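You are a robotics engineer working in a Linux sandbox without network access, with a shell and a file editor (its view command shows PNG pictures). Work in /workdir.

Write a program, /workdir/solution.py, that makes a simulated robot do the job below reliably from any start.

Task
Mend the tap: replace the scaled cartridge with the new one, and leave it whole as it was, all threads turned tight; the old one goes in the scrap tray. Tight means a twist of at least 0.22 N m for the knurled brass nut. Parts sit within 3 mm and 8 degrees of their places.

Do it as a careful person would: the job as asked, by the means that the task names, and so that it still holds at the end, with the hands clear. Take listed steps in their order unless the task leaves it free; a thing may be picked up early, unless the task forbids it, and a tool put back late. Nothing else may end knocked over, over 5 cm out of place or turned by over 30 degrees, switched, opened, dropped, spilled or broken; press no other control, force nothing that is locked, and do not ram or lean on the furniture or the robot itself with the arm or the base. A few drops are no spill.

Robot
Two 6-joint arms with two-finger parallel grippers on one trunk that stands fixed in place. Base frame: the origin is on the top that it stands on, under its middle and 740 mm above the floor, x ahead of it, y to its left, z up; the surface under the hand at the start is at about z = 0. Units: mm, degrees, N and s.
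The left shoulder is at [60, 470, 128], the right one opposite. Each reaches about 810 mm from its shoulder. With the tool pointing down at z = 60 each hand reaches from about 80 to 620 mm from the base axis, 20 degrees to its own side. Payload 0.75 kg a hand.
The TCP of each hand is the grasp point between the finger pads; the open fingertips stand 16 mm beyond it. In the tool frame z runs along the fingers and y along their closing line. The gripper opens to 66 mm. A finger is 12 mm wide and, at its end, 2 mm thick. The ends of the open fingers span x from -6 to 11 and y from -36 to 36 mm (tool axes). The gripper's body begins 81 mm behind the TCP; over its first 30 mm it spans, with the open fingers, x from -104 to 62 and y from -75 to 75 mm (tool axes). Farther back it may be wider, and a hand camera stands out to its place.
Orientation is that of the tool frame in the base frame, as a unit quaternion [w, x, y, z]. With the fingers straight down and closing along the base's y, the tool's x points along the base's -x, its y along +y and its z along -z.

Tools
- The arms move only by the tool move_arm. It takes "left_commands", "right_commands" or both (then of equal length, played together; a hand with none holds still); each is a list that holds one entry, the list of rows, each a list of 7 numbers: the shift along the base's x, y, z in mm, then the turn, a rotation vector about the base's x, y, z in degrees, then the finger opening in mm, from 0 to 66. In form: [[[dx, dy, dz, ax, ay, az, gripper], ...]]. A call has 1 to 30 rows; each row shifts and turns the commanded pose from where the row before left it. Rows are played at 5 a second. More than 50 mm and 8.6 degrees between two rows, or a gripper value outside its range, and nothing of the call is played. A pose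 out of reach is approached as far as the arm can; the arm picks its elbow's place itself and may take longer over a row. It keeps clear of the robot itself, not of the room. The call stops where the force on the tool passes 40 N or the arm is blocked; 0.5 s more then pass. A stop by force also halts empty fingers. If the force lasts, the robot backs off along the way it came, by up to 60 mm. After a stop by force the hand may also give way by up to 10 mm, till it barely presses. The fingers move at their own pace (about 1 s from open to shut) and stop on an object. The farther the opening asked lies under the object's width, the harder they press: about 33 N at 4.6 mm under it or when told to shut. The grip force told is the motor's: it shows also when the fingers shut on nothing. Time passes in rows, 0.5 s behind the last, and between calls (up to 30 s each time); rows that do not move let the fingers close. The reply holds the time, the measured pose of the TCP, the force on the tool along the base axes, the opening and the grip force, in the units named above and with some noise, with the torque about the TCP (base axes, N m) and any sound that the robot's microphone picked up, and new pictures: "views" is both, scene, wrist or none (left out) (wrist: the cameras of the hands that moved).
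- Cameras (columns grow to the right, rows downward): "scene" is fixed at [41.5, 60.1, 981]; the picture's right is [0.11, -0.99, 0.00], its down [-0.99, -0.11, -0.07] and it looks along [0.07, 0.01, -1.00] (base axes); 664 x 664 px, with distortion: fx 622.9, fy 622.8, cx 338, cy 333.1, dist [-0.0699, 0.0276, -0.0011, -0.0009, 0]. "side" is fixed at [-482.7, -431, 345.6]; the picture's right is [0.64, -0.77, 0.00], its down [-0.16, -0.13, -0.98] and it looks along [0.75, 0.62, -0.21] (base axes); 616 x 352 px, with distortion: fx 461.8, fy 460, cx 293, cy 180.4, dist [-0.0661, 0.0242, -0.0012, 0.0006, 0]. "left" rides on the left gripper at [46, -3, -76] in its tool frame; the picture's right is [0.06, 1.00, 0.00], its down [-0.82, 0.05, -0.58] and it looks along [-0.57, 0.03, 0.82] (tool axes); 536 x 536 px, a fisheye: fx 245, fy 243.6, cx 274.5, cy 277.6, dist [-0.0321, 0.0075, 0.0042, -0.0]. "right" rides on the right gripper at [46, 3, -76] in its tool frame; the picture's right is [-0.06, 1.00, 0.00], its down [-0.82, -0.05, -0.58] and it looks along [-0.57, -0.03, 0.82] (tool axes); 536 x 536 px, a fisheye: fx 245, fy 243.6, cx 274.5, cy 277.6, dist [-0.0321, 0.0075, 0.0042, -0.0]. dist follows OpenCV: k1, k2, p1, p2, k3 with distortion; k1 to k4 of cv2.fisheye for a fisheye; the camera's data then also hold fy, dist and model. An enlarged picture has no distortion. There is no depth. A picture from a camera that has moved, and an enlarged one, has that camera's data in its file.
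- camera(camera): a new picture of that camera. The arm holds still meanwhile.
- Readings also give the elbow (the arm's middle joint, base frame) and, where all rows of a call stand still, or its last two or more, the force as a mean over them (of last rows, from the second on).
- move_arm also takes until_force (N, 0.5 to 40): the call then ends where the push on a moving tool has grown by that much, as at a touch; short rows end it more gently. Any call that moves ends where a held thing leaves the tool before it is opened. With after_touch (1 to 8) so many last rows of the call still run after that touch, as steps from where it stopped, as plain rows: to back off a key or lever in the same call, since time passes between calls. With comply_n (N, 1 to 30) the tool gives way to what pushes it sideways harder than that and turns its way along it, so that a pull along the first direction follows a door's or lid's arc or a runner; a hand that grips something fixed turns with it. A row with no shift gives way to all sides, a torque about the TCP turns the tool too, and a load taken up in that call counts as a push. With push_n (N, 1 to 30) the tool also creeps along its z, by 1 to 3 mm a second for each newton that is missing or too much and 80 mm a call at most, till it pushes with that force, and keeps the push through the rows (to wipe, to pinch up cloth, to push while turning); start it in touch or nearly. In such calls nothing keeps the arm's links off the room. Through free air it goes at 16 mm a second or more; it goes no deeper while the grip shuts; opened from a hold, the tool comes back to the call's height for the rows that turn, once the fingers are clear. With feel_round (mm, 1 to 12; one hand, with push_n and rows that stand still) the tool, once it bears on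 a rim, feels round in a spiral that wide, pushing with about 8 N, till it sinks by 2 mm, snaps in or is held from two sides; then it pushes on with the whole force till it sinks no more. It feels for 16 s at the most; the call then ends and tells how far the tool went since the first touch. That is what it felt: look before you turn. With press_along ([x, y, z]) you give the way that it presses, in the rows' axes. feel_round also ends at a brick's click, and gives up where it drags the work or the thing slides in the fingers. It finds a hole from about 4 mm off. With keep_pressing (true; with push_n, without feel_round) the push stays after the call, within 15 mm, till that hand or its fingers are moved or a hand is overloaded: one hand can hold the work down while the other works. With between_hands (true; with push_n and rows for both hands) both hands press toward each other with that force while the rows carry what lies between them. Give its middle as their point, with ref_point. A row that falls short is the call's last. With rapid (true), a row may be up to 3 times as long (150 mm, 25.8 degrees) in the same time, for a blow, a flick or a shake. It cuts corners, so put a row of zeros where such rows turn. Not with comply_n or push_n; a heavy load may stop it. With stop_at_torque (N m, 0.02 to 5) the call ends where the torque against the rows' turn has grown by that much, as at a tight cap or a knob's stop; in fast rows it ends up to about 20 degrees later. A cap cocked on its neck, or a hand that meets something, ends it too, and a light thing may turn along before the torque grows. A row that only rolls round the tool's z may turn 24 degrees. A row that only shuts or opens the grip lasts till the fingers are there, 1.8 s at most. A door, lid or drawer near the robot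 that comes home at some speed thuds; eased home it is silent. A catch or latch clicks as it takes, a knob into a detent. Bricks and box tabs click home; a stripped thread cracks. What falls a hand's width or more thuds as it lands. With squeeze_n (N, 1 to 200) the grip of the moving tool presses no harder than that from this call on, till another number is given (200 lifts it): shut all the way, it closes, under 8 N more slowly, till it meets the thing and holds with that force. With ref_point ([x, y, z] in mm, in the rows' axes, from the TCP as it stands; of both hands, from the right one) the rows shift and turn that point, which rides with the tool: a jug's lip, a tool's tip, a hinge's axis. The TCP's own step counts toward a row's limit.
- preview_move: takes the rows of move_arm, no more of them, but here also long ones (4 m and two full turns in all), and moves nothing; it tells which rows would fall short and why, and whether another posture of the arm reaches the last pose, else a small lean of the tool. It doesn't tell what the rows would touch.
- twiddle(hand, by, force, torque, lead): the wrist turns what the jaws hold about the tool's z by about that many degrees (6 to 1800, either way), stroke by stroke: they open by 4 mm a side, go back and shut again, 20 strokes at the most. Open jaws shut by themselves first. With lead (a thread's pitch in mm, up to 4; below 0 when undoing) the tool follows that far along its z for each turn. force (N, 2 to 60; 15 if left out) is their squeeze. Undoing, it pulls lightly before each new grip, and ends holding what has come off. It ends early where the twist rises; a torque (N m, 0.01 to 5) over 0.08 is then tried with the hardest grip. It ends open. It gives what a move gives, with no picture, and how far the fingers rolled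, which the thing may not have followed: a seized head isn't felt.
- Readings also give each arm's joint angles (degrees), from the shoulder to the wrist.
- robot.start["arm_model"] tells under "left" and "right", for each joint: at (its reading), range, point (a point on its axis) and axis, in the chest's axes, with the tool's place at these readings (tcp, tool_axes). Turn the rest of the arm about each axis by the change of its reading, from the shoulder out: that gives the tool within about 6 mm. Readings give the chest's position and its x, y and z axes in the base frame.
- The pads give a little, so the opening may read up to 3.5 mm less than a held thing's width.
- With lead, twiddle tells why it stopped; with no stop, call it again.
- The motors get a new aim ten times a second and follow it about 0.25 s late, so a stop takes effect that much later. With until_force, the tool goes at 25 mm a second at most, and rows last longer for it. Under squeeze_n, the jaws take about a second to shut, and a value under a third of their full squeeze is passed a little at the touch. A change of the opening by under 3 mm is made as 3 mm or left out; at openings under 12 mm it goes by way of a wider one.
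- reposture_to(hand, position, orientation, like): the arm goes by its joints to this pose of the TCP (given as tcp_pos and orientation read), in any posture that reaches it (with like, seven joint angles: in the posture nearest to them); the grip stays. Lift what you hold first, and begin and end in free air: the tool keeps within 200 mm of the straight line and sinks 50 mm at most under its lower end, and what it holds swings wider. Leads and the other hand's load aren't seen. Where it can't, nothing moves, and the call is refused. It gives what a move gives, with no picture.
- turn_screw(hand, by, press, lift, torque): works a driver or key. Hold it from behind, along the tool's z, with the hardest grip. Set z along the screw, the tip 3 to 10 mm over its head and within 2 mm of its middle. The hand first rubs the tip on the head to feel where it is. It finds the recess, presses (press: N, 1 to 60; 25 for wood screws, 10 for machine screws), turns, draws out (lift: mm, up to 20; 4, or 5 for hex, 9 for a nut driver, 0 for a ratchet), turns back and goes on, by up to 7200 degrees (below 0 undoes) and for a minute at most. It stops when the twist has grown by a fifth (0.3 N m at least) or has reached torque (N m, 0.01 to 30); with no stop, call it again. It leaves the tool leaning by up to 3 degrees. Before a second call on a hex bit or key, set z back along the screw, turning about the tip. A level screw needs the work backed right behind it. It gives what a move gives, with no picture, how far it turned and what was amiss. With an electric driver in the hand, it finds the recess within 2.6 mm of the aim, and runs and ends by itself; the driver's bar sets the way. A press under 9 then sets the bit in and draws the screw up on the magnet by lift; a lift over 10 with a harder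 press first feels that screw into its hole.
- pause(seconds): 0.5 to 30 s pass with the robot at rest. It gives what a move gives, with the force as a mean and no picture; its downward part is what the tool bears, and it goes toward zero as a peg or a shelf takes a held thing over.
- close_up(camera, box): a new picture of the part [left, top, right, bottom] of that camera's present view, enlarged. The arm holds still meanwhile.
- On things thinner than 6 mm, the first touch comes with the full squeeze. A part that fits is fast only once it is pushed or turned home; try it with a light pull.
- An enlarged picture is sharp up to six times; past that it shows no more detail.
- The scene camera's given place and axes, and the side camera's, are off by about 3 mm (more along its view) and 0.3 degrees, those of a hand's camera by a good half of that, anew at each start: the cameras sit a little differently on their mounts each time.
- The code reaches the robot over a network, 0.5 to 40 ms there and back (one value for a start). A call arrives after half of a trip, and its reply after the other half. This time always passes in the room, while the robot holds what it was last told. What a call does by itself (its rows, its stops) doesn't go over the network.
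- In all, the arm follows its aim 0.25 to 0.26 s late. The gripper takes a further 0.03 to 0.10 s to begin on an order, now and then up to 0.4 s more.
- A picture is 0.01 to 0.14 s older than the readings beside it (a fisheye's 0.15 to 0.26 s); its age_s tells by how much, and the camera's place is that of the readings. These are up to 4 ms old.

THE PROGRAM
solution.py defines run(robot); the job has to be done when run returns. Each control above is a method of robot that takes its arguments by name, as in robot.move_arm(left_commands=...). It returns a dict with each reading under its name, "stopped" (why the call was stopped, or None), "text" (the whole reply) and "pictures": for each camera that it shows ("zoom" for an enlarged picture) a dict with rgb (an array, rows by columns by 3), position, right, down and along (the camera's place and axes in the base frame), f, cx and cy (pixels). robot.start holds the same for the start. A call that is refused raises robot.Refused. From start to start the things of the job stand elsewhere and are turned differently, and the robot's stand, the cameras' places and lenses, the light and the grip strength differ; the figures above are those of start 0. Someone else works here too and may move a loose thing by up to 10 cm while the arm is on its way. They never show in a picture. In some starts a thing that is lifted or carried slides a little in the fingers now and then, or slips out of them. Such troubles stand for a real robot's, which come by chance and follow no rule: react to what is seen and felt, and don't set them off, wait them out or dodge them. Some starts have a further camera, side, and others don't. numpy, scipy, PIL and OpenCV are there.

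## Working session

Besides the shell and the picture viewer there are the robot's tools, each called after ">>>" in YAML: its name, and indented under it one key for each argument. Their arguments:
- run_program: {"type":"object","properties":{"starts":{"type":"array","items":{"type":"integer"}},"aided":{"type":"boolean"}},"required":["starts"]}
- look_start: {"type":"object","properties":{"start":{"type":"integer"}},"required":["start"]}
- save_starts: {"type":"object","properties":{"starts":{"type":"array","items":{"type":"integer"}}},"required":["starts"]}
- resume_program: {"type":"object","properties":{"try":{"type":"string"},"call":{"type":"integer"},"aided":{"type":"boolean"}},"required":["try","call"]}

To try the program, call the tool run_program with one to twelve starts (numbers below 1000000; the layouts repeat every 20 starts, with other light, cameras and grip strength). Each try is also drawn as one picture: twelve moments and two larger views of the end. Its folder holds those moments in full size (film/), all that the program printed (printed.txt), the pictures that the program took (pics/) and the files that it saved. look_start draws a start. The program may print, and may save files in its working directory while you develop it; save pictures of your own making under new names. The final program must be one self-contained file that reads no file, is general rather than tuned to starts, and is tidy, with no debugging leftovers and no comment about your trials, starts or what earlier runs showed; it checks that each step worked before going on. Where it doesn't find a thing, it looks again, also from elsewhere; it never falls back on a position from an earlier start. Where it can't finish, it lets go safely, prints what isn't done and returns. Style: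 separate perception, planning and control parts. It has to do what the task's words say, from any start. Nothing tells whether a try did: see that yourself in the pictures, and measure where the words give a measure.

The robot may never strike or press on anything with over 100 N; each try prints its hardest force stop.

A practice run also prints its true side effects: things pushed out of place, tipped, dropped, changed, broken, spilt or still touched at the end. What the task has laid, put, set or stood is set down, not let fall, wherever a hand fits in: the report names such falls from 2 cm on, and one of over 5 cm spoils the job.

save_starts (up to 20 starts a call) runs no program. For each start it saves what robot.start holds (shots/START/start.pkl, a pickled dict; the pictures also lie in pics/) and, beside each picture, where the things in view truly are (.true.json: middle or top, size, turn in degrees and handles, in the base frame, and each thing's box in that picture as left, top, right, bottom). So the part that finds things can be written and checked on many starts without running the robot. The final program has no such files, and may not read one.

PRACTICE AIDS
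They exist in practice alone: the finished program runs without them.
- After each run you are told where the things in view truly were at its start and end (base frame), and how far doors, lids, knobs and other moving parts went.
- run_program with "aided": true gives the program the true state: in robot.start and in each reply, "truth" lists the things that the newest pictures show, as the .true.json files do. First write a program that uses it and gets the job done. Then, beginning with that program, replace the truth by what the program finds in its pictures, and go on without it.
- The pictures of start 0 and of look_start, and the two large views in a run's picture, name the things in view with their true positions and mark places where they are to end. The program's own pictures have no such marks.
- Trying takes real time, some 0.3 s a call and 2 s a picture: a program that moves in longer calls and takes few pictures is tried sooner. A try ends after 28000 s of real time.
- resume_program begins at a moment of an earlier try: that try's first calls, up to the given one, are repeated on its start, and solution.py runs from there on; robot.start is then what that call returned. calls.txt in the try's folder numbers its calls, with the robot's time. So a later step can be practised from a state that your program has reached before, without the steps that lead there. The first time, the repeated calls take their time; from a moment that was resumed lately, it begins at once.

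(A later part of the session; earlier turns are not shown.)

```bash
cd /workdir; cat src/g1_scout.py; cat src/f2_crew.py
```

```text
# ======================================================================================
# The job: looking for things
# ======================================================================================

FOUND, AGREED = 0.45, 0.53  # the least score of a search and the least support of a match


class Scout:
    """Takes the cameras to the things and keeps the bench's record of them up to date."""

    def __init__(self, robot, bench, crew):
        self.robot, self.bench, self.crew = robot, bench, crew
        self.tap_deviations = np.array([7, 7, 5])  # how well the tap's x, y and yaw are known

    # Rough places, by colour

    def look_at_scene(self):
        view = View(self.robot.camera(camera="scene")["pictures"]["scene"])
        first = self.bench.scene
        view.table_colour = first.table_colour if first else table_colour(view)
        return view

    def spot(self, view, thing, centre=(180, 0), reach=420):
        """Search a view for a thing that stands on the table: its place, or None."""
        bench = self.bench
        beneath = {thing, TRAY if thing is OLD_CARTRIDGE else None} | bench.fitted
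        score, place = search(view, thing, np.array(centre), reach,
                              allowed=lambda xy: bench.heights(xy, 5, beneath) == 0)
        return place if score > FOUND else None

    def visit(self, hand, goals):
        """Take a hand to each of these poses that it can get to, and pause there."""
        for goal in goals:
            with suppress(NoWay):
                self.crew.travel(hand, goal, least=goal[2, 3])
                yield

    def look_round(self):
        """Views of the bench through the hands' cameras, from one place after another."""
        for hand in sorted(self.crew.hands, key=lambda hand: hand is not self.crew.busy):
            for _ in self.visit(hand, self.bench.lookouts(hand.arm)):
                yield hand.look()

    def hunt(self, thing):
        """Look for a thing all over the bench: from above, then through the hands' cameras."""
        self.crew.use(None)
        for view in chain([self.look_at_scene()], self.look_round(), self.look_round()):
            place = self.spot(view, thing)
            if place is not None:
                self.bench.places[thing] = place
                return
        raise GiveUp(f"the {thing.name} is nowhere to be seen")

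    def refresh(self):
        """See from above whether the tray or the new cartridge has been moved."""
        view, places = self.look_at_scene(), self.bench.places
        for thing in (TRAY, NEW_CARTRIDGE):
            if thing in places and thing not in self.bench.fitted:
                place = self.spot(view, thing, places[thing][:2, 3], 130)
                if place is not None and distance(place, places[thing]) > 25:
                    places[thing] = place

    def survey(self):
        bench, crew = self.bench, self.crew
        for hand in crew.hands:
            hand.glide(crew.home(hand), pace=30)
            hand.table_colour = table_colour(hand.look())
        bench.scene = self.look_at_scene()
        for thing in (LEAFLET, TAP, TRAY, NEW_CARTRIDGE):
            region = ((480, 150), 330) if thing is LEAFLET else ()
            place = self.spot(bench.scene, thing, *region)
            if place is not None:
                bench.places[thing] = place
        if TAP not in bench.places:
            self.tap_deviations = np.array([25, 25, 10])
        for thing in (TAP, TRAY, NEW_CARTRIDGE):
            if thing not in bench.places:
                self.hunt(thing)
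        for part in (*COVERS, OLD_CARTRIDGE):
            bench.fit(part)
        self.calibrate(crew.nearest(bench.places[TAP]))

    # The errors of the arms

    def calibrate(self, hand):
        """Learn the errors of an arm's readings by looking at the tap from several places."""
        bench, arm = self.bench, hand.arm
        expected, looks = bench.places[TAP], 0
        yaws = [yaw for yaw in TAP.yaws
                if abs(wrap(yaw - yaw_of(expected))) < 20 + 4 * self.tap_deviations[2]]
        hand.width = OPEN
        for looks, _ in enumerate(self.visit(hand, bench.tap_lookouts(arm)), start=1):
            if arm.mount is arm.given_mount:
                hand.measure_mount()
            guess = bench.places[TAP]
            if not arm.sightings:
                score, guess = search(hand.look(), TAP, guess[:2, 3], 80, yaws=yaws)
                if score < FOUND:
                    continue
            view = hand.look(guess[:3, 3] + [0, 0, 50])
            if not arm.sightings:
                guess = match(view, BOARD, guess, spread(3, 3, 10, 3, 3, 4), bench.on_tap()).pose
            self.sight_tap(hand, view, guess, spread(3, 3, 3, 0.7, 0.7, 1), expected)
        if len(arm.sightings) <= looks / 2:
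            arm.forget()
            bench.move_tap(expected)
            self.tap_deviations *= 2
            raise Mishap("the tap cannot be made out")
        self.tap_deviations = np.full(3, 0.01)

    def make_ready(self, hand):
        if not hand.arm.sightings:
            self.calibrate(hand)

    def sight_tap(self, hand, view, guess, covariance, expected):
        bench = self.bench
        hiders = bench.on_tap() + ([(hand.load.shape, hand.load_pose)] if hand.load else [])
        seen = match(view, tap_shape(bench.fitted), guess, covariance, hiders)
        if seen.support > AGREED:
            bench.move_tap(hand.arm.calibrate(view, seen, expected, self.tap_deviations))
            hand.place(view)

    # Exact poses, by edges

    def see_on_tap(self, hand, part):
        """Measure where a part sits on the tap, with the hand over it; tell whether it is there."""
        bench, hiders = self.bench, self.bench.hiders(part)
        view = hand.look(carry(bench.seat(part), [0, 0, part.height / 2]))
        seen = match(view, part.shape, bench.places.get(part, bench.seat(part)),
                     spread(1.5, 1.5, 2, 0.3, 0.3, 2), hiders)
        if seen.support < AGREED:
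            guesses = [bench.seat(part, rise) for rise in np.arange(0, part.entry + 4, 5)]
            seen = best_match(view, part.shape, guesses, spread(2, 2, 3, 3, 3, 5), hiders)
        if seen.support > AGREED:
            bench.fitted.add(part)
            bench.places[part] = levelled(seen.pose)
        return seen.support > AGREED

    def see_on_table(self, hand, part):
        """Measure where a part stands, with the hand over its last known place."""
        known = self.bench.places[part]
        view = hand.look(carry(known, [0, 0, part.height / 2]))
        guess = search(view, part, known[:2, 3], 25, floor=known[2, 3])[1]
        if part is not LEVER:
            guess = upright(*guess[:3, 3], yaw_of(known))
        turns = (0, 30, -30) if part in CARTRIDGES else (0,)
        seen = best_match(view, part.shape, [guess @ upright(yaw=turn) for turn in turns],
                          spread(2, 2, 3, 0.5, 0.5, 7))
        if seen.support < AGREED - 0.05:
            self.bench.lose(part, known)
            raise Mishap(f"the {part.name} does not stand where it was")
        self.bench.places[part] = levelled(seen.pose)
        return view

    def read_lug(self, hand):
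        """Find how the new cartridge is turned, looking from several sides if need be."""
        bench, part = self.bench, NEW_CARTRIDGE
        for twist in (0, 110, -110, 50, -50):
            xy = bench.places[part][:2, 3]
            yaw = bench.best_yaw(hand.arm, xy, part.height + 34, {part}, twist=twist)
            self.crew.travel(hand, bench.hover(part, yaw), least=120)
            place = find_lug(self.see_on_table(hand, part), bench.places[part])
            if place is not None:
                bench.places[part] = place
                return
        raise Mishap("the lug of the new cartridge does not show")

    def see_load(self, hand):
        """Measure how the part lies in the fingers; the view, or None if it is not made out."""
        part, hiders = hand.load, self.bench.hiders(hand.load)
        view = hand.look(carry(hand.load_pose, [0, 0, part.height / 2]))
        # The part may shift along the pads and swing about the line between them.
        into_part = np.transpose([six(inverse(hand.held) @ from_six(step / 100) @ hand.held) * 100
                                  for step in np.eye(6)])
        covariance = into_part @ spread(2.5, 1, 3, 1, 4, 2) @ into_part.T
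        seen = match(view, part.shape, hand.load_pose, covariance, hiders)
        if seen.support < AGREED + 0.12:
            guesses = [hand.pose @ pose((x, 0, z), (0, swing, 0)) @ hand.held
                       for z in (0, 7, 14) for x in (0, -7, 7) for swing in (0, -15, 15)]
            seen = best_match(view, part.shape, guesses, covariance, hiders)
        if seen.support < AGREED - 0.03:
            return None
        hand.held = inverse(hand.pose) @ seen.pose
        return view

    # Parts that have slipped, fallen over or been moved

    def leads(self, part):
        """Points where a lost part may lie, the likeliest first."""
        bench = self.bench
        last, crown = bench.lost[part], np.r_[bench.places[TAP][:2, 3], 100]

        def blots(view, before=None):
            return clues(view, part, last[:2, 3], before, allowed=lambda points: (
                (bench.heights(points[..., :2], 6, {TRAY}) == 0) * (1 - bench.on_leaflet(points))))

        self.crew.use(None)
        from_above = blots(self.look_at_scene(), bench.scene)
        yield from from_above[:1]
        if bench.at_tap(last, within=130) and last[2, 3] > 60:
            yield crown
        yield from [np.r_[last[:2, 3], 20], *from_above[1:2], crown, *from_above[2:4]]
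        for view in self.look_round():
            yield from blots(view)[:2]

    def examine(self, part, point):
        """Look at a point from two sides: how much a pose there is like the part, and that pose."""
        bench, hand = self.bench, self.crew.nearest(pose(point))
        self.make_ready(hand)
        views = [hand.look(point) for _ in self.visit(hand, bench.peepholes(hand.arm, point))]
        if len(views) < 2:
            return 0.0, None
        score, placed = Likeness(views, part, point, bench.hiders(part)).find(on_tap=point[2] > 60)
        return score * bench.admits(part, placed), placed

    def locate(self, part):
        """The pose of a lost part.

        Less proof is asked where the part was last, and the more leads have been followed.
        """
        best, followed, last = (0.0, None), [], self.bench.lost[part][:3, 3]
        for point in self.leads(part):
            if all(np.linalg.norm(point - other) > 30 for other in followed):
                best = max(best, self.examine(part, point), key=SCORE)
                expected = point[2] < 60 and np.linalg.norm(point - last) < 60
                if best[0] > max(0.2 - 0.02 * len(followed) - 0.05 * expected, 0.145):
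                    return best[1]
                followed.append(point)
        raise GiveUp(f"the {part.name} is nowhere to be seen")

    def find_lost(self, part):
        """Look for a lost part. Note where it stands; if it does not stand, give its pose."""
        bench, crew = self.bench, self.crew
        tap = bench.places[TAP]
        if bench.at_tap(bench.lost[part], within=50):
            hand = crew.nearest(tap)
            yaw = bench.best_yaw(hand.arm, tap[:2, 3], 190, bench.fitted)
            crew.travel(hand, upright(*tap[:2, 3], 190, yaw) @ DOWN, least=190)
            if self.see_on_tap(hand, part):
                return None
        placed = self.locate(part)
        middle = placed @ pose(part.middle)
        place = upright(*placed[:2, 3], TRAY_FLOOR * bench.in_tray(middle), yaw_of(placed))
        if part is OLD_CARTRIDGE and bench.in_tray(middle):
            bench.places[part] = upright(*middle[:2, 3], TRAY_FLOOR)
            return None
        if tilt_of(placed) < 20 and placed[2, 3] < 12:
            hand, bench.places[part] = crew.nearest(place), place
            yaw = bench.best_yaw(hand.arm, place[:2, 3], part.height + 34, {part})
            with suppress(Mishap):
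                crew.travel(hand, bench.hover(part, yaw), least=120)
                self.see_on_table(hand, part)
                return None
        bench.lose(part, middle)
        return placed

    def see_lying(self, hand, part, placed):
        """Correct the position of a part that lies anyhow, as seen from where the hand is now."""
        middle = carry(placed, part.middle)
        seen = match(hand.look(middle), part.contour, placed, spread(3, 3, 3, 2, 2, 2),
                     self.bench.hiders(part))
        return pose((carry(seen.pose, part.middle) - middle) * (seen.support > FOUND))


class Crew:
    """The two hands, of which only one is out over the bench at a time."""

    def __init__(self, robot, bench):
        self.bench = bench
        self.hands = [Hand(robot, side) for side in ("left", "right")]
        self.busy = None
        for hand in self.hands:
            bench.places[Thing(f"{hand.side} arm", ARM_FOOT)] = upright(*hand.arm.shoulder[:2])

    @property
    def engaged(self):
        """The hand that holds a part, or else the one that is out."""
        return next((hand for hand in self.hands if hand.load), self.busy)

    @staticmethod
    def home(hand):
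        return upright(*hand.arm.shoulder[:2] + [210, 0], 320) @ DOWN

    def use(self, hand):
        """Make room for this hand by sending the other one home."""
        if self.busy not in (None, hand):
            self.travel(self.busy, self.home(self.busy), least=200)
        self.busy = hand

    def travel(self, hand, goal, least=0.0):
        self.use(hand)
        if lean_of(hand.pose) > 12:
            start, *_, over, _ = self.bench.swing(hand.arm, hand.pose, hand.underside)
            hand.glide(over, pace=10)
            hand.glide(start)
        hand.follow(self.bench.route(hand.arm, hand.pose, goal, hand.underside, least))

    def swing_in(self, hand, ways):
        """Bring a hand over the end of the first way that the robot can go; give that end."""
        for way in islice(ways, 0, 24, 2):
            with suppress(NoWay):
                self.travel(hand, way[0], least=125)
                if hand.can_follow(way[1:]):
                    hand.glide(way[-2])
                    return way[-1]
        return None

    def nearest(self, place):
        """The hand that has the most height to spare at a place; the left one if both have."""
        return max(self.hands, key=lambda hand: hand.arm.ceiling(place[:2, 3])
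                   + 20 * (hand.side == "left"))

    def able(self, *places):
        """The hands that can work at all these places, the one that is out already first."""
        def reaches(hand, place):
            need = TAP_CEILING if self.bench.at_tap(place) else TABLE_CEILING
            ceiling = hand.arm.ceiling(place[:2, 3])
            return ceiling >= need or (hand is self.nearest(place) and ceiling >= need - 70)

        hands = [hand for hand in self.hands if all(reaches(hand, place) for place in places)]
        return sorted(hands, key=lambda hand: hand is not self.busy)
```

```bash
cd /workdir; cat src/e1_arm.py; cat src/e2_bench.py
```

```text
# ======================================================================================
# Planning: the arms
# ======================================================================================

def read_tool(reply, side):
    tool = pose(reply[f"{side}_tcp_pos"])
    tool[:3, :3] = Rotation.from_quat(np.roll(reply[f"{side}_orientation"], -1)).as_matrix()
    return tool


class Arm:
    """The kinematics of one arm, and what has been learnt about the errors of its readings."""

    def __init__(self, start, side):
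        model = start["arm_model"][side]
        chest = np.array(start["chest position"])
        self.moving = [i for i, (low, high) in enumerate(model["range"]) if high > low]
        self.rest, self.ranges, self.points, axes = (np.array(model[key], float)[self.moving]
                                                     for key in ("at", "range", "point", "axis"))
        self.points += chest
        self.axes = unit(axes)
        self.tool = frame(np.array(model["tcp"]) + chest, model["tool_axes"])
        self.shoulder, elbow, wrist = self.points[[1, 2, 4]]
        self.span = np.linalg.norm(elbow - self.shoulder) + np.linalg.norm(wrist - elbow)
        self.hand_length = np.linalg.norm(self.tool[:3, 3] - wrist)
        self.given_mount = inverse(read_tool(start, side)) @ View(start["pictures"][side]).pose
        self.forget()

    def forget(self):
        self.offsets = np.zeros(6)  # true joint angles less their readings
        self.mount = self.finger_mount = self.given_mount  # the camera in the tool frame
        self.sightings = []  # joint readings, the tap in the camera's frame, and its weights

    def forward(self, joints, with_jacobian=False):
        chain, axes, points = np.eye(4), [], []
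        for axis, point, angle in zip(self.axes, self.points, joints - self.rest):
            axes.append(chain[:3, :3] @ axis)
            points.append(carry(chain, point))
            link = pose(turn=axis * angle)
            link[:3, 3] = point - link[:3, :3] @ point
            chain = chain @ link
        tool = chain @ self.tool
        if not with_jacobian:
            return tool
        return tool, np.c_[np.radians(np.cross(axes, tool[:3, 3] - np.array(points))), axes].T

    def solve(self, target, joints):
        """The joint angles nearest to `joints` that bring the tool to `target`."""
        joints = np.array(joints, float)
        for _ in range(25):
            tool, jacobian = self.forward(joints, with_jacobian=True)
            change = np.linalg.solve(jacobian.T @ jacobian + 1e-4 * np.eye(6),
                                     jacobian.T @ step_between(tool, target))
            largest = np.abs(change).max()
            joints += change * 15 / max(largest, 15)
            if largest < 1e-3:
                break
        return joints

    def bearing(self, xy):
        away = np.asarray(xy, float)[..., :2] - self.shoulder[:2]
        return np.degrees(np.arctan2(away[..., 1], away[..., 0]))

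    def twist(self, xy, yaw):
        """How far the wrist is rolled from the middle of its range at this place and yaw."""
        return wrap(yaw - self.bearing(xy))

    def ceiling(self, xy):
        """The greatest height that the downward tool reaches in comfort over these places."""
        radius = np.linalg.norm(np.asarray(xy, float)[..., :2] - self.shoulder[:2], axis=-1)
        rise = np.sqrt(np.maximum((self.span - 18) ** 2 - radius ** 2, 0))
        height = self.shoulder[2] + rise - self.hand_length
        return np.where((radius > 135) & (rise > 0), np.minimum(height, 340), -np.inf)

    def reaches(self, poses):
        """Whether the tool can go through these poses, of which the first is a downward one."""
        place, joints = poses[0][:3, 3], self.rest
        yaws = self.bearing(place) + np.linspace(0, self.twist(place, yaw_of(poses[0])), 3)
        for target in [upright(*place, yaw) @ DOWN for yaw in yaws] + poses[1:]:
            joints = self.solve(target, joints)
            leeway = np.min((self.ranges - joints[:, None]) * [-1, 1])
            miss = np.abs(step_between(self.forward(joints), target)).max()
            stretch = np.linalg.norm(carry(target, [0, 0, -self.hand_length]) - self.shoulder)
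            if miss > 1 or leeway < 8 or abs(joints[4]) < 15 or stretch > self.span - 8:
                return False
        return True

    def calibrate(self, view, seen, tap, deviations):
        """Add a sighting of the tap, and fit the joints' offsets and the camera's mount to all.

        `tap` is where the tap is thought to be, to within `deviations` of x, y and yaw. The
        place that fits best is returned.
        """
        joints = view.joints
        error = np.linalg.inv(seen.information + 1e-6 * np.eye(6)) + spread(*[0.3] * 3, *[0.1] * 3)
        weights = np.linalg.inv(np.linalg.cholesky(error))
        self.sightings.append((joints, inverse(seen.pose) @ view.pose, weights))
        scale = np.r_[[2.5] * 6, 0.5, 0.4, 0.5, 0.2, 0.2, 0.2, deviations]

        def unpack(values):
            offsets, mount, (x, y, yaw) = np.split(values * scale, [6, 12])
            return offsets, self.finger_mount @ from_six(mount), tap @ upright(x, y, 0, yaw)

        def misses(values):
            offsets, mount, place = unpack(values)
            return np.concatenate([values] + [
                weight @ six(into_tap @ inverse(self.forward(read + offsets) @ mount) @ place)
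                for read, into_tap, weight in self.sightings])

        self.offsets, self.mount, place = unpack(least_squares(misses, np.zeros(15)).x)
        return place


# ======================================================================================
# Planning: the bench
# ======================================================================================

MARGINS = (22, 14, 8, 3)  # room to keep at the sides: the first of these that can be had
HEADROOM = 16
UNFIT = -1000  # the merit of a pose that has no room
NECK_TOP, STEM_TOP, TRAY_FLOOR = 80, 134, 4
TAP_CEILING, TABLE_CEILING = 190, 150  # a hand works at a place if it can rise so high there


def hull(part, held):
    """Points round a part, in the frame of the tool that holds it at the pose `held`."""
    points = [circle(8) * block.radius + [0, y, z] for block in part.blocks
              for y in np.arange(block.near, block.far + 1, 18) for z in (0, block.top)]
    return carry(held, np.vstack([*points, np.zeros(3)]))


def firmly_held(part, held):
    """Whether a part lies near enough to the middle of the fingers, and in line with them."""
    x, _, z = carry(held, [0, 0, part.grip])
    return abs(x) < 7 and abs(z) < 8 and tilt_of(DOWN @ held) < 10


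class Bench:
    """Where the things are, and where there is room between them."""

    def __init__(self):
        self.places = {TRUNK: TRUNK_PLACE}
        self.fitted = set()  # the parts that are on the tap
        self.lost = {}  # parts that are not known to stand ready, and where they were last
        self.scene = None

    def seat(self, part, rise=0.0):
        return self.places[TAP] @ upright(z=part.seat + rise)

    def fit(self, part):
        self.fitted.add(part)
        self.places[part] = self.seat(part)

    def take(self, part):
        self.fitted.discard(part)
        self.places.pop(part, None)

    def lose(self, part, last):
        self.take(part)
        self.lost[part] = last.copy()

    def move_tap(self, place):
        change = place @ inverse(self.places[TAP])
        for thing in self.fitted | {TAP}:
            self.places[thing] = change @ self.places[thing]

    def on_tap(self, but=None):
        """The shapes of the parts on the tap, with their poses."""
        return [(part.shape, self.places[part]) for part in self.fitted - {but}]

    def hiders(self, part):
        """What may hide a part that is on the tap or over it."""
        return [(BOARD, self.places[TAP]), *self.on_tap(but=part)]

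    def at_tap(self, place, within=25):
        return distance(place, self.places[TAP]) < within

    def in_tray(self, place):
        x, y, _ = carry(inverse(self.places[TRAY]), place[:3, 3])
        return abs(x) < 68 and abs(y) < 48

    def hover(self, part, yaw):
        """The pose from which a hand looks down on a part."""
        place = self.places[part]
        top = max(place[2, 3] + part.height, STEM_TOP if part in self.fitted else 0)
        return upright(*place[:2, 3], top + 34, yaw) @ DOWN

    def heights(self, xy, margin, ignore=()):
        """How high things stand within `margin` of these points."""
        heights = np.zeros(xy.shape[:-1])
        for thing, place in self.places.items():
            if thing not in ignore:
                x, y = np.moveaxis((xy - place[:2, 3]) @ levelled(place)[:2, :2], -1, 0)
                for block in thing.blocks:
                    heights = np.maximum(heights, block.heights(x, y, margin, place[2, 3]))
        return heights

    def floor(self, xy, yaw, points, margin, ignore=()):
        """The lowest height of the TCP at which these points of the tool are over everything."""
        heading = np.exp(1j * np.radians(yaw))[..., None] * (-points[:, 0] + 1j * points[:, 1])
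        plan = np.asarray(xy)[..., None, :2] + np.stack([heading.real, heading.imag], axis=-1)
        return (self.heights(plan, margin, ignore) + points[:, 2]).max(axis=-1)

    def room(self, xy, z, yaws, ignore, points=gripper_underside(OPEN)):
        """For each yaw, the widest of the margins that these points of a tool have here."""
        yaws = np.asarray(yaws, float)
        return np.max([margin * (self.floor(xy, yaws, points, margin, ignore) <= z)
                       for margin in MARGINS], axis=0)

    def clearance(self, tool, points):
        """The widest of the margins that these points of a tool have in any pose of it."""
        points = carry(tool, points)
        return next((margin for margin in MARGINS
                     if np.all(points[:, 2] > self.heights(points[:, :2], margin) + 3)), 0)

    def on_leaflet(self, points):
        """How much the leaflet, whose drawings may pass for parts, showed at these points."""
        near = self.heights(points[..., :2], 60, ignore=set(self.places) - {LEAFLET}) > 0
        return near * self.scene.sample(self.scene.share("white"), points)

    def admits(self, part, placed):
        """Whether a part can lie so: on the tap over its seat, or else clear of other things."""
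        middle, body = carry(placed, part.middle), carry(placed, part.body)
        if self.at_tap(placed, within=45) and middle[2] > 60:
            return middle[2] > part.seat + part.middle[2] - 3
        buried = np.mean(self.heights(body[:, :2], -8) > body[:, 2] + 4)
        return buried < 0.2 and self.on_leaflet(body[None]).mean() < 0.2

    def merit(self, arm, xy, z, yaws, ignore, twist=0.0):
        """How good each yaw is for work at this place: room first, then a wrist near `twist`."""
        twists, room = arm.twist(xy, np.asarray(yaws, float)), self.room(xy, z, yaws, ignore)
        merit = np.where(room, 10 * room, UNFIT) - 0.3 * np.abs(twists - twist)
        return np.where(np.abs(twists) < 155, merit, -np.inf)

    def best_yaw(self, arm, xy, z, ignore=(), twist=0.0, load=None):
        """The best yaw for work at this place; `load` are points under a part in the fingers."""
        yaws = np.arange(-180, 180, 10.0)
        merit = self.merit(arm, xy, z, yaws, ignore, twist)
        if load is not None:
            merit += 10 * self.room(xy, load[:, 2].max(), yaws, ignore, load)
        return yaws[merit.argmax()]

    def merit_at_tap(self, arm, part, yaws, twist=0.0):
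        return self.merit(arm, self.places[TAP][:2, 3], part.seat + part.grip, yaws,
                          {TAP, part} | self.fitted, twist)

    def grip_yaw(self, arm, part, for_tap):
        """The best yaw for taking a part, and for bringing it to the tap if that is to follow.

        None means that the part has to be moved first.
        """
        place = self.places[part]
        turns = np.array(part.grip_yaws or range(-180, 180, 10), float)
        yaws = yaw_of(place) + turns
        if part in self.fitted:
            return yaws[self.merit_at_tap(arm, part, yaws).argmax()]
        merit = self.merit(arm, place[:2, 3], part.grip, yaws, {part})
        if for_tap and part.grip_yaws:
            merit += self.merit_at_tap(arm, part, yaw_of(self.places[TAP]) + turns)
        return yaws[merit.argmax()] if merit.max() > UNFIT / 2 else None

    def lookouts(self, arm):
        """Poses from which a hand's camera surveys its side of the bench."""
        side = np.sign(arm.shoulder[1])
        for x, y, yaw in ((170, 170, -60), (270, 90, -90), (110, 130, -120), (230, 260, 20)):
            xy = (x, side * y)
            yield upright(*xy, min(arm.ceiling(xy), 270), side * yaw) @ DOWN

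    def tap_lookouts(self, arm):
        """Poses from which a hand's camera sees the tap: from before it, then from over it."""
        tap = self.places[TAP][:2, 3]
        toward = unit(arm.shoulder[:2] - tap)
        views = [(130, 250, 0), (190, 190, 0)]
        if arm.ceiling(tap) >= TAP_CEILING:
            views += [(10, 196, 70), (10, 196, -70)]
        for away, z, twist in views:
            xy = tap + min(away, np.linalg.norm(arm.shoulder[:2] - tap) - 230) * toward
            z = min(z, arm.ceiling(xy))
            yield upright(*xy, z, self.best_yaw(arm, xy, z, self.fitted, twist=twist)) @ DOWN

    def peepholes(self, arm, point):
        """Two poses, well apart, from which a hand's camera sees what lies at this point."""
        options, yaws = [], np.arange(-180, 180, 30.0)
        for xy in level_grid(point, 120, 40, 0).reshape(-1, 3)[:, :2]:
            z = min(arm.ceiling(xy), max(point[2] + 110, 160))
            if z > point[2] + 80:
                for yaw, merit in zip(yaws, self.merit(arm, xy, z - HEADROOM, yaws, ())):
                    tool = upright(*xy, z, yaw) @ DOWN
                    x, y, _ = carry(inverse(tool), point)
                    if -45 < x < 110 and abs(y) < 130 and merit > 0:
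                        options.append((merit - np.hypot(x, y), tool))
        tools = [tool for _, tool in sorted(options, key=SCORE, reverse=True)]
        return tools[:1] + [tool for tool in tools
                            if distance(tool @ arm.mount, tools[0] @ arm.mount) > 70][:1]

    def stroke(self, arm):
        """The yaws, in rising order, between which the wrist is to turn the nut."""
        middle = arm.bearing(self.places[TAP][:2, 3])
        options = [(middle + shift - half, middle + shift + half)
                   for half in (90, 60, 40) for shift in range(-60, 61, 15)]
        return max(options, key=lambda ends: 0.6 * (ends[1] - ends[0])
                   + self.merit_at_tap(arm, NUT, np.linspace(*ends, 13)).min())

    def free_spots(self, arms, part, near):
        """Places near `near`, the best first, where the part can stand and these arms take it.

        The middle of the bench, which both arms reach, is kept for handing things over.
        """
        spots = level_grid((200, 0), 420, 20, 0).reshape(-1, 3)[:, :2]
        for arm in arms:
            spots = spots[(spots[:, 0] > 30) & (arm.ceiling(spots) > TABLE_CEILING + 5)
                          & (np.linalg.norm(spots - arm.shoulder[:2], axis=1) > 250)]
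        gap = np.max([gap * (self.heights(spots, gap + part.radius, {part}) == 0)
                      for gap in range(0, 65, 5)], axis=0)
        spots, gap = spots[gap >= 15], gap[gap >= 15]
        if not len(spots):
            raise GiveUp(f"there is no free place for the {part.name}")
        around = spots[:, None] + np.vstack([circle(12) * 20, circle(12) * 45])[:, :2]
        bare = self.scene.sample(self.scene.share("table"), np.insert(around, 2, 0, axis=-1))
        cost = np.linalg.norm(spots - near[:2], axis=1) - 4 * gap - 150 * bare.mean(axis=1)
        if len(arms) == 1:
            cost += 400 * (spots[:, 1] * np.sign(arms[0].shoulder[1]) < 90)
        best = np.argsort(cost)[:120]
        room = self.room(spots[best, None], part.grip, range(0, 360, 45), {part})
        return spots[best[np.argsort(cost[best] - 6 * room.mean(axis=1) - 20 * room.max(axis=1))]]

    def swing(self, arm, tool, points):
        """The way into a leaning pose: from a downward one round to over it, then straight down."""
        z = max(tool[2, 3], 196 if self.at_tap(tool, within=60) else 125)
        xy, yaw = tool[:2, 3] - 120 * tool[:2, 2], yaw_of(tool)
        clear = self.floor(xy, np.array(yaw), points, MARGINS[1]) + HEADROOM
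        start = upright(*xy, max(np.clip(arm.ceiling(xy), 110, z), clear), yaw) @ DOWN
        step = step_between(start, upright(z=z - tool[2, 3]) @ tool)
        return [stepped(start, share * step) for share in np.linspace(0, 1, 4)] + [tool]

    def route(self, arm, start, goal, points, least=0.0):
        """Poses, a row apart, that take the downward tool from start to goal over everything.

        `points` are those of the tool and its load; the way across is at least `least` high.
        """
        ends = np.array([start[:2, 3], goal[:2, 3]])
        first, last = (arm.bearing(end[:2, 3]) + arm.twist(end[:2, 3], yaw_of(end))
                       for end in (start, goal))
        vias = level_grid(ends.mean(axis=0), 240, 40, 0).reshape(-1, 3)[:, :2]
        vias = vias[np.isfinite(arm.ceiling(vias))]
        vias = vias[np.argsort(np.linalg.norm(vias[:, None] - ends, axis=2).sum(axis=1))][:70]
        corners, lower = [(*ends.mean(axis=0), (first + last) / 2)], min(start[2, 3], goal[2, 3])
        corners += [(*via, yaw) for via in vias for yaw in (first, last)]
        # As a last resort the trunk is left to the robot, which keeps clear of it by itself.
        for margin, ignore in [*product(MARGINS, [()]), (MARGINS[-1], [TRUNK])]:
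            for corner in corners:
                plan = in_rows([(*ends[0], first), corner, (*ends[1], last)], (12, 12, 6))
                floor = self.floor(plan[:, :2], plan[:, 2], points, margin, ignore) + HEADROOM
                ceiling = arm.ceiling(plan[:, :2]) + 12
                ceiling[:4] = np.maximum(ceiling[:4], start[2, 3])
                if ceiling.min() > 0 and np.all(floor <= np.maximum(ceiling, lower)):
                    z = arch(np.maximum(floor, least), start[2, 3], goal[2, 3])
                    z = np.minimum(z, np.maximum(ceiling, floor))
                    way = np.vstack([(*ends[0], first, start[2, 3]), np.c_[plan, z],
                                     (*ends[1], last, goal[2, 3])])
                    return [upright(x, y, z, yaw) @ DOWN
                            for x, y, yaw, z in in_rows(way, (26, 26, 7.5, 22))[1:]]
        raise NoWay("there is no way to that place")


def in_rows(corners, limits):
    """Evenly spaced points along a line with corners, no step longer than the limits."""
    corners = np.array(corners, float)
    run = np.r_[0, np.cumsum(np.linalg.norm(np.diff(corners, axis=0) / limits, axis=1) + 1e-9)]
    marks = np.linspace(0, run[-1], int(run[-1]) + 2)
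    return np.stack([np.interp(marks, run, column) for column in corners.T], axis=1)


def arch(floor, first, last):
    """The lowest heights over `floor`, from `first` to `last`, that rise once and sink once."""
    padded = np.r_[floor[0], floor, floor[-1]]
    floor = np.max([padded[:-2], floor, padded[2:], np.full_like(floor, min(first, last))], axis=0)
    return np.minimum(np.maximum.accumulate(floor), np.maximum.accumulate(floor[::-1])[::-1])
```

```bash
cd /workdir; cat src/g2_job.py
```

```text
# ======================================================================================
# The job: handling things
# ======================================================================================

ATTEMPTS = 10
PITCH = 1.33  # of the nut's thread
TIGHT = 0.45  # N m as read, which takes in the friction of the wrist


class Mender:
    def __init__(self, robot):
        self.robot, self.bench = robot, Bench()
        self.crew = Crew(robot, self.bench)
        self.scout = Scout(robot, self.bench, self.crew)

    def steps(self):
        yield "find the things", self.scout.survey
        for part in COVERS:
            yield f"take off the {part.name}", partial(self.take_off, part)
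        yield "put the scaled cartridge into the scrap tray", self.scrap
        for part in (NEW_CARTRIDGE, *COVERS[::-1]):
            yield f"fit the {part.name}", partial(self.put_on, part)
        yield "move the hands clear", partial(self.crew.use, None)

    def attempt(self, step):
        """Do a step; after a mishap, put things in order and do it again."""
        for count in range(ATTEMPTS):
            try:
                if count:
                    self.recover()
                return step()
            except Mishap as mishap:
                print(f"  {mishap}")
        raise GiveUp("it went wrong again and again")

    # After a mishap

    def recover(self):
        self.empty_hand()
        for part in list(self.bench.lost):
            self.rescue(part)

    def empty_hand(self):
        """Get the hand that is at work empty and clear."""
        hand, bench = self.crew.engaged, self.bench
        if hand is None:
            return
        hand.set_fingers(hand.width)
        part = hand.load
        if part and hand.width == SHUT and hand.opening > 4:
            if part in bench.lost:
                return self.land(hand)
            if part not in bench.places:
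                if bench.at_tap(hand.pose):
                    self.lift(hand, STEM_TOP)
                return self.park(hand, hand.pose[:2, 3])
            hand.touch_down()
        if part:
            bench.lose(part, hand.pose)
        self.let_go(hand)

    def withdraw(self):
        """Break the job off: put down what is held, if need be on what is below, and move clear."""
        def put_down():
            for hand in self.crew.hands:
                if hand.load:
                    hand.touch_down()
                    self.let_go(hand)

        for step in (self.empty_hand, put_down, partial(self.crew.use, None)):
            with suppress(Mishap, GiveUp, self.robot.Refused):
                step()

    def let_go(self, hand):
        self.release(hand)
        hand.rise(max(min(hand.arm.ceiling(hand.pose[:2, 3]), 190) - hand.pose[2, 3], 0))
        hand.width = OPEN

    def rescue(self, part):
        """Find a lost part, and stand it up at a free place unless it stands already."""
        for _ in range(5):
            placed = self.scout.find_lost(part)
            if placed is None:
                del self.bench.lost[part]
                return
            self.land(self.pick_leaning(part, placed))
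        raise Mishap(f"the {part.name} does not come to stand")

    def shift(self, part):
        """Move a part that cannot be taken from above to a free place, and begin the step anew."""
        placed = self.bench.places[part]
        self.bench.lose(part, placed)
        self.land(self.pick_leaning(part, placed))
        raise Mishap(f"the {part.name} stood awkwardly and has been moved")

    def pick_leaning(self, part, placed):
        """Take a part that lies anyhow, and give the hand that holds it."""
        crew = self.crew
        for hand in sorted(crew.hands, key=lambda hand: hand is not crew.nearest(placed)):
            self.scout.make_ready(hand)
            hand.width = wide_opening(part)
            tool = crew.swing_in(hand, grasps(self.bench, hand.arm, part, placed))
            if tool is not None:
                break
        else:
            raise Mishap(f"no hand can get at the {part.name}")
        over, goal = hand.pose, self.scout.see_lying(hand, part, placed) @ tool
        hand.settle(upright(z=45) @ goal, within=2.5)
        hand.glide(upright(z=8) @ goal, pace=8)
        hand.settle(upright(z=8) @ goal, within=1.5)
        hand.glide(goal, pace=4)
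        hand.set_fingers(SHUT)
        if all(abs(hand.opening - width) > 6 for width in part.holds.values()):
            raise Mishap(f"the {part.name} is not between the fingers as it should be")
        hand.rise(over[2, 3] - goal[2, 3], pace=8)
        hand.load, hand.held = part, inverse(tool) @ placed
        return hand

    def land(self, hand):
        """Set down a load that lies aslant in the fingers; pressing swings it onto its foot."""
        bench, part = self.bench, hand.load
        near = bench.places[TAP][:2, 3]
        tool = self.crew.swing_in(hand, landings(bench, hand.arm, part, hand.held, near))
        if tool is None:
            raise GiveUp(f"there is no free place for the {part.name}")
        hand.glide(upright(z=16) @ tool, pace=10)
        hand.touch_down()
        hand.press(10)
        hand.press(1)
        bench.lose(part, hand.load_pose @ pose(part.middle))
        self.release(hand)

    # Picking up and setting down

    def pick(self, hand, part, for_tap=False):
        """Take a part from the tap or from the table, and lift it clear."""
        bench, scout = self.bench, self.scout
        scout.make_ready(hand)
        fitted = part in bench.fitted
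        screwed = fitted and part is NUT
        hand.width = min(part.width + 24, OPEN)
        if part is NEW_CARTRIDGE and for_tap and not fitted:
            scout.read_lug(hand)
        yaw = bench.stroke(hand.arm)[0] if screwed else bench.grip_yaw(hand.arm, part, for_tap)
        if yaw is None:
            self.shift(part)
        self.crew.travel(hand, bench.hover(part, yaw), least=120)
        if not fitted:
            scout.see_on_table(hand, part)
        elif not scout.see_on_tap(hand, part):
            bench.lose(part, bench.places[part])
            raise Mishap(f"the {part.name} does not show on the tap")
        place = bench.places[part]
        if fitted and abs(place[2, 3] - part.seat) < 2.5:
            place[2, 3] = part.seat
        if part.grip_yaws:
            yaw += wrap(yaw_of(place) - yaw, 90)
        goal = upright(*place[:2, 3], place[2, 3] + part.grip, yaw) @ DOWN
        if not (fitted or hand.can_follow([bench.hover(part, yaw), goal])):
            self.shift(part)
        hand.settle(bench.hover(part, yaw), within=2.5)
        hand.glide(upright(z=3) @ goal, pace=10)
        hand.settle(goal, within=1.2, within_height=1.0)
        hand.load, hand.held = part, inverse(goal) @ place
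        self.take_hold(hand)
        if screwed:
            self.unscrew(hand)
        if fitted and part is RING:
            self.leave_cartridge(hand)
        self.lift(hand, (NECK_TOP if part in CARTRIDGES else STEM_TOP) if fitted else 0)
        self.check_hold(hand)
        bench.take(part)

    def leave_cartridge(self, hand):
        """Raise the ring a little and make sure that the cartridge under it does not follow."""
        bench = self.bench
        hand.rise(8, pace=4)
        bench.places[RING] = hand.load_pose
        for part in bench.fitted.intersection(CARTRIDGES):
            if self.scout.see_on_tap(hand, part) and bench.places[part][2, 3] > part.seat + 4:
                bench.fit(part)
                raise Mishap("the fingers have caught the cartridge as well as the ring")

    @staticmethod
    def lift(hand, over):
        """Raise the hand until its load is clear of this height."""
        height = max(over + 14 + hand.held[2, 3], hand.pose[2, 3])
        hand.glide(upright(*hand.pose[:2, 3], height, yaw_of(hand.pose)) @ DOWN, pace=8)

    def take_hold(self, hand):
        hand.set_fingers(SHUT)
        self.check_hold(hand)

    @staticmethod
    def check_hold(hand):
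        if abs(hand.opening - hand.load.width) > 3:
            raise Mishap(f"the {hand.load.name} is not between the fingers as it should be")

    @staticmethod
    def release(hand):
        hand.play([np.array([0, 0, 2.5, 0, 0, 0])])
        hand.set_fingers(hand.opening + 20)
        hand.load = None

    def set_down(self, hand, xy, floor=0.0):
        """Stand the part that the hand holds at this place."""
        bench, part = self.bench, hand.load
        self.scout.see_load(hand)
        hand.glide(upright(*xy, floor + 12, yaw_of(hand.load_pose)) @ inverse(hand.held), pace=10)
        hand.touch_down()
        place = upright(*hand.load_pose[:2, 3], floor, yaw_of(hand.load_pose))
        self.release(hand)
        bench.places[part] = place
        hand.glide(bench.hover(part, yaw_of(hand.pose)))
        self.scout.see_on_table(hand, part)

    def park(self, hand, near, others=()):
        """Stand the hand's load at a free place that the other hands given reach as well."""
        bench, part = self.bench, hand.load
        self.scout.refresh()
        xy = bench.free_spots([each.arm for each in (hand, *others)], part, near)[0]
        twist = hand.arm.twist(hand.pose[:2, 3], yaw_of(hand.pose))
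        yaw = bench.best_yaw(hand.arm, xy, part.grip, twist=twist, load=hull(part, hand.held))
        self.crew.travel(hand, upright(*xy, hand.held[2, 3] + 24, yaw) @ DOWN)
        self.set_down(hand, xy)

    def fetch(self, part, goal, for_tap=False):
        """Get a part into a hand that reaches the goal, by way of the table if need be."""
        crew, places = self.crew, self.bench.places
        takers, givers = crew.able(goal), crew.able(places[part])
        if not takers:
            raise GiveUp(f"the place for the {part.name} is out of reach")
        if not givers:
            self.shift(part)
        if not crew.able(places[part], goal):
            between = (places[part][:2, 3] + goal[:2, 3]) / 2
            self.pick(givers[0], part)
            self.park(givers[0], between, takers[:1])
        hand = next(iter(crew.able(places[part], goal)), takers[0])
        self.pick(hand, part, for_tap)
        return hand

    # The nut

    def regrip(self, hand, yaw):
        """Open the fingers round the nut, turn the wrist to this yaw and take hold again."""
        hand.set_fingers(OPEN)
        arm, xy = hand.arm, hand.pose[:2, 3]
        hand.roll(arm.twist(xy, yaw_of(hand.pose)) - arm.twist(xy, yaw))
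        middle = self.bench.seat(NUT, NUT.proud / 2 + NUT.grip)[:3, 3]
        hand.settle(upright(*middle, yaw) @ DOWN, within=1.3)
        self.take_hold(hand)

    def turn_nut(self, hand, angle, **options):
        turned = hand.roll(angle, **options)
        self.check_hold(hand)
        return turned

    def unscrew(self, hand):
        low, high = self.bench.stroke(hand.arm)
        loose = self.bench.places[NUT][2, 3] > NUT.seat + NUT.proud - 1.5
        to_go = 0 if loose else 360 * NUT.proud / PITCH + 90
        for stroke in range(20):
            height = hand.pose[2, 3]
            if stroke or not loose:
                to_go -= self.turn_nut(hand, -np.clip(to_go + 10, 70, high - low))
            if to_go <= 0:
                hand.rise(18, pace=4)
                if hand.pose[2, 3] - height > 8:
                    return
                hand.play([np.array([0, 0, -18, 0, 0, 0])])
            self.regrip(hand, low)
        raise Mishap("the nut does not come off")

    def screw(self, hand):
        low, high = self.bench.stroke(hand.arm)
        self.turn_nut(hand, min(high - low, 150), pace=15, **pushing(3))
        self.bench.fit(NUT)
        for _ in range(24):
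            self.regrip(hand, high)
            self.turn_nut(hand, high - low, pace=10, stop_at_torque=0.15)
            if hand.reply["stopped"]:
                self.regrip(hand, high)
                for _ in range(20):
                    hand.play([np.r_[0, 0, 0, 3 * hand.roll_axis], STILL, STILL])
                    if -hand.torque > TIGHT:
                        return
        raise Mishap("the nut does not come tight")

    # The steps

    def take_off(self, part):
        if part in self.bench.fitted:
            tap = self.bench.places[TAP]
            hand = self.crew.nearest(tap)
            self.pick(hand, part)
            self.park(hand, tap[:2, 3])

    def scrap(self):
        bench, part = self.bench, OLD_CARTRIDGE
        if bench.in_tray(bench.places[part]):
            return
        self.scout.refresh()
        hand, height = self.fetch(part, bench.places[TRAY]), part.grip + 55
        for _ in range(4):
            known = bench.places[TRAY]
            yaw = bench.best_yaw(hand.arm, known[:2, 3], part.grip, {TRAY})
            self.crew.travel(hand, upright(*known[:2, 3], height, yaw) @ DOWN, least=height)
            place = self.scout.spot(hand.look(), TRAY, known[:2, 3], 130)
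            if place is None:
                self.scout.hunt(TRAY)
                continue
            bench.places[TRAY] = place
            if distance(place, known) < 20:
                self.set_down(hand, place[:2, 3], TRAY_FLOOR)
                break
        if part not in bench.places or not bench.in_tray(bench.places[part]):
            raise Mishap("the scaled cartridge is not in the scrap tray")

    def line_up(self, hand):
        """Bring the hand's load upright over its seat, just short of where it may touch."""
        bench, part = self.bench, hand.load
        tap = bench.places[TAP]
        if part.grip_yaws:
            yaw = yaw_of(tap) - yaw_of(hand.load_pose) + yaw_of(hand.pose)
        elif part is NUT:
            yaw = bench.stroke(hand.arm)[1]
        else:
            yaws = np.arange(-180, 180, 10.0)
            yaw = yaws[bench.merit_at_tap(hand.arm, part, yaws).argmax()]
        over = NECK_TOP if part in CARTRIDGES else STEM_TOP
        self.crew.travel(hand, upright(*tap[:2, 3], over + 18 + part.grip, yaw) @ DOWN)
        view = self.scout.see_load(hand)
        if view is None or not firmly_held(part, hand.held):
            raise Mishap(f"the {part.name} has shifted in the fingers")
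        self.scout.sight_tap(hand, view, tap, spread(1, 1, 1.5, 0.3, 0.3, 0.5), tap)
        turn = 0 if part.grip_yaws else yaw_of(hand.load_pose) - yaw_of(tap)
        goal = bench.seat(part) @ upright(yaw=turn) @ inverse(hand.held)
        hand.settle(upright(z=over + 14 - part.seat) @ goal, within=1.5, lever=part.grip)
        if over > part.seat + part.entry:
            hand.glide(upright(z=part.entry + 13) @ goal, pace=6)
        hand.settle(upright(z=part.entry + 3) @ goal, within=0.8, lever=part.grip, sink=3.5)

    def feel_in(self, hand):
        """Lower the load onto the tap, working it in where it catches; tell whether it is in."""
        part = hand.load
        depth = part.seat + part.proud + 3
        for count in range(4):
            if count:
                miss = step_between(hand.load_pose, self.bench.seat(part))[:2]
                hand.stir(miss, swing=8 if part.grip_yaws and count > 1 else 0)
            hand.touch_down()
            if count and hand.load_pose[2, 3] > depth:
                self.scout.see_load(hand)
            if hand.load_pose[2, 3] < depth:
                return True
            if tilt_of(hand.load_pose) > 5:
                break
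        return False

    def insert(self, hand):
        for _ in range(4):
            self.line_up(hand)
            hand.snapped = False
            if self.feel_in(hand):
                return
            self.lift(hand, NECK_TOP if hand.load in CARTRIDGES else STEM_TOP)
        raise Mishap(f"the {hand.load.name} does not go in")

    @staticmethod
    def snap_home(hand):
        for force in (8, 14, 19, 24, 29, 30):
            if not hand.snapped:
                hand.press(force)
        hand.press(1)
        if not hand.snapped:
            raise Mishap(f"the {hand.load.name} does not snap home")

    def put_on(self, part):
        bench = self.bench
        hand = self.fetch(part, bench.places[TAP], for_tap=True)
        self.insert(hand)
        if part is NUT:
            self.screw(hand)
        elif part.proud:
            self.snap_home(hand)
        self.release(hand)
        bench.fit(part)
        hand.glide(bench.hover(part, yaw_of(hand.pose)))
        if not self.scout.see_on_tap(hand, part) or bench.places[part][2, 3] > part.seat + 2.8:
            raise Mishap(f"the {part.name} does not sit as it should")
        bench.fit(part)


def run(robot):
    mender = Mender(robot)
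    steps = list(mender.steps())
    for index, (name, step) in enumerate(steps):
        print(name)
        try:
            mender.attempt(step)
        except Exception as reason:  # whatever it was, the hands have to let go safely
            print(f"Stopped: {reason}. Not done: {'; '.join(name for name, _ in steps[index:])}.")
            mender.withdraw()
            return
    print("The tap is mended.")
```

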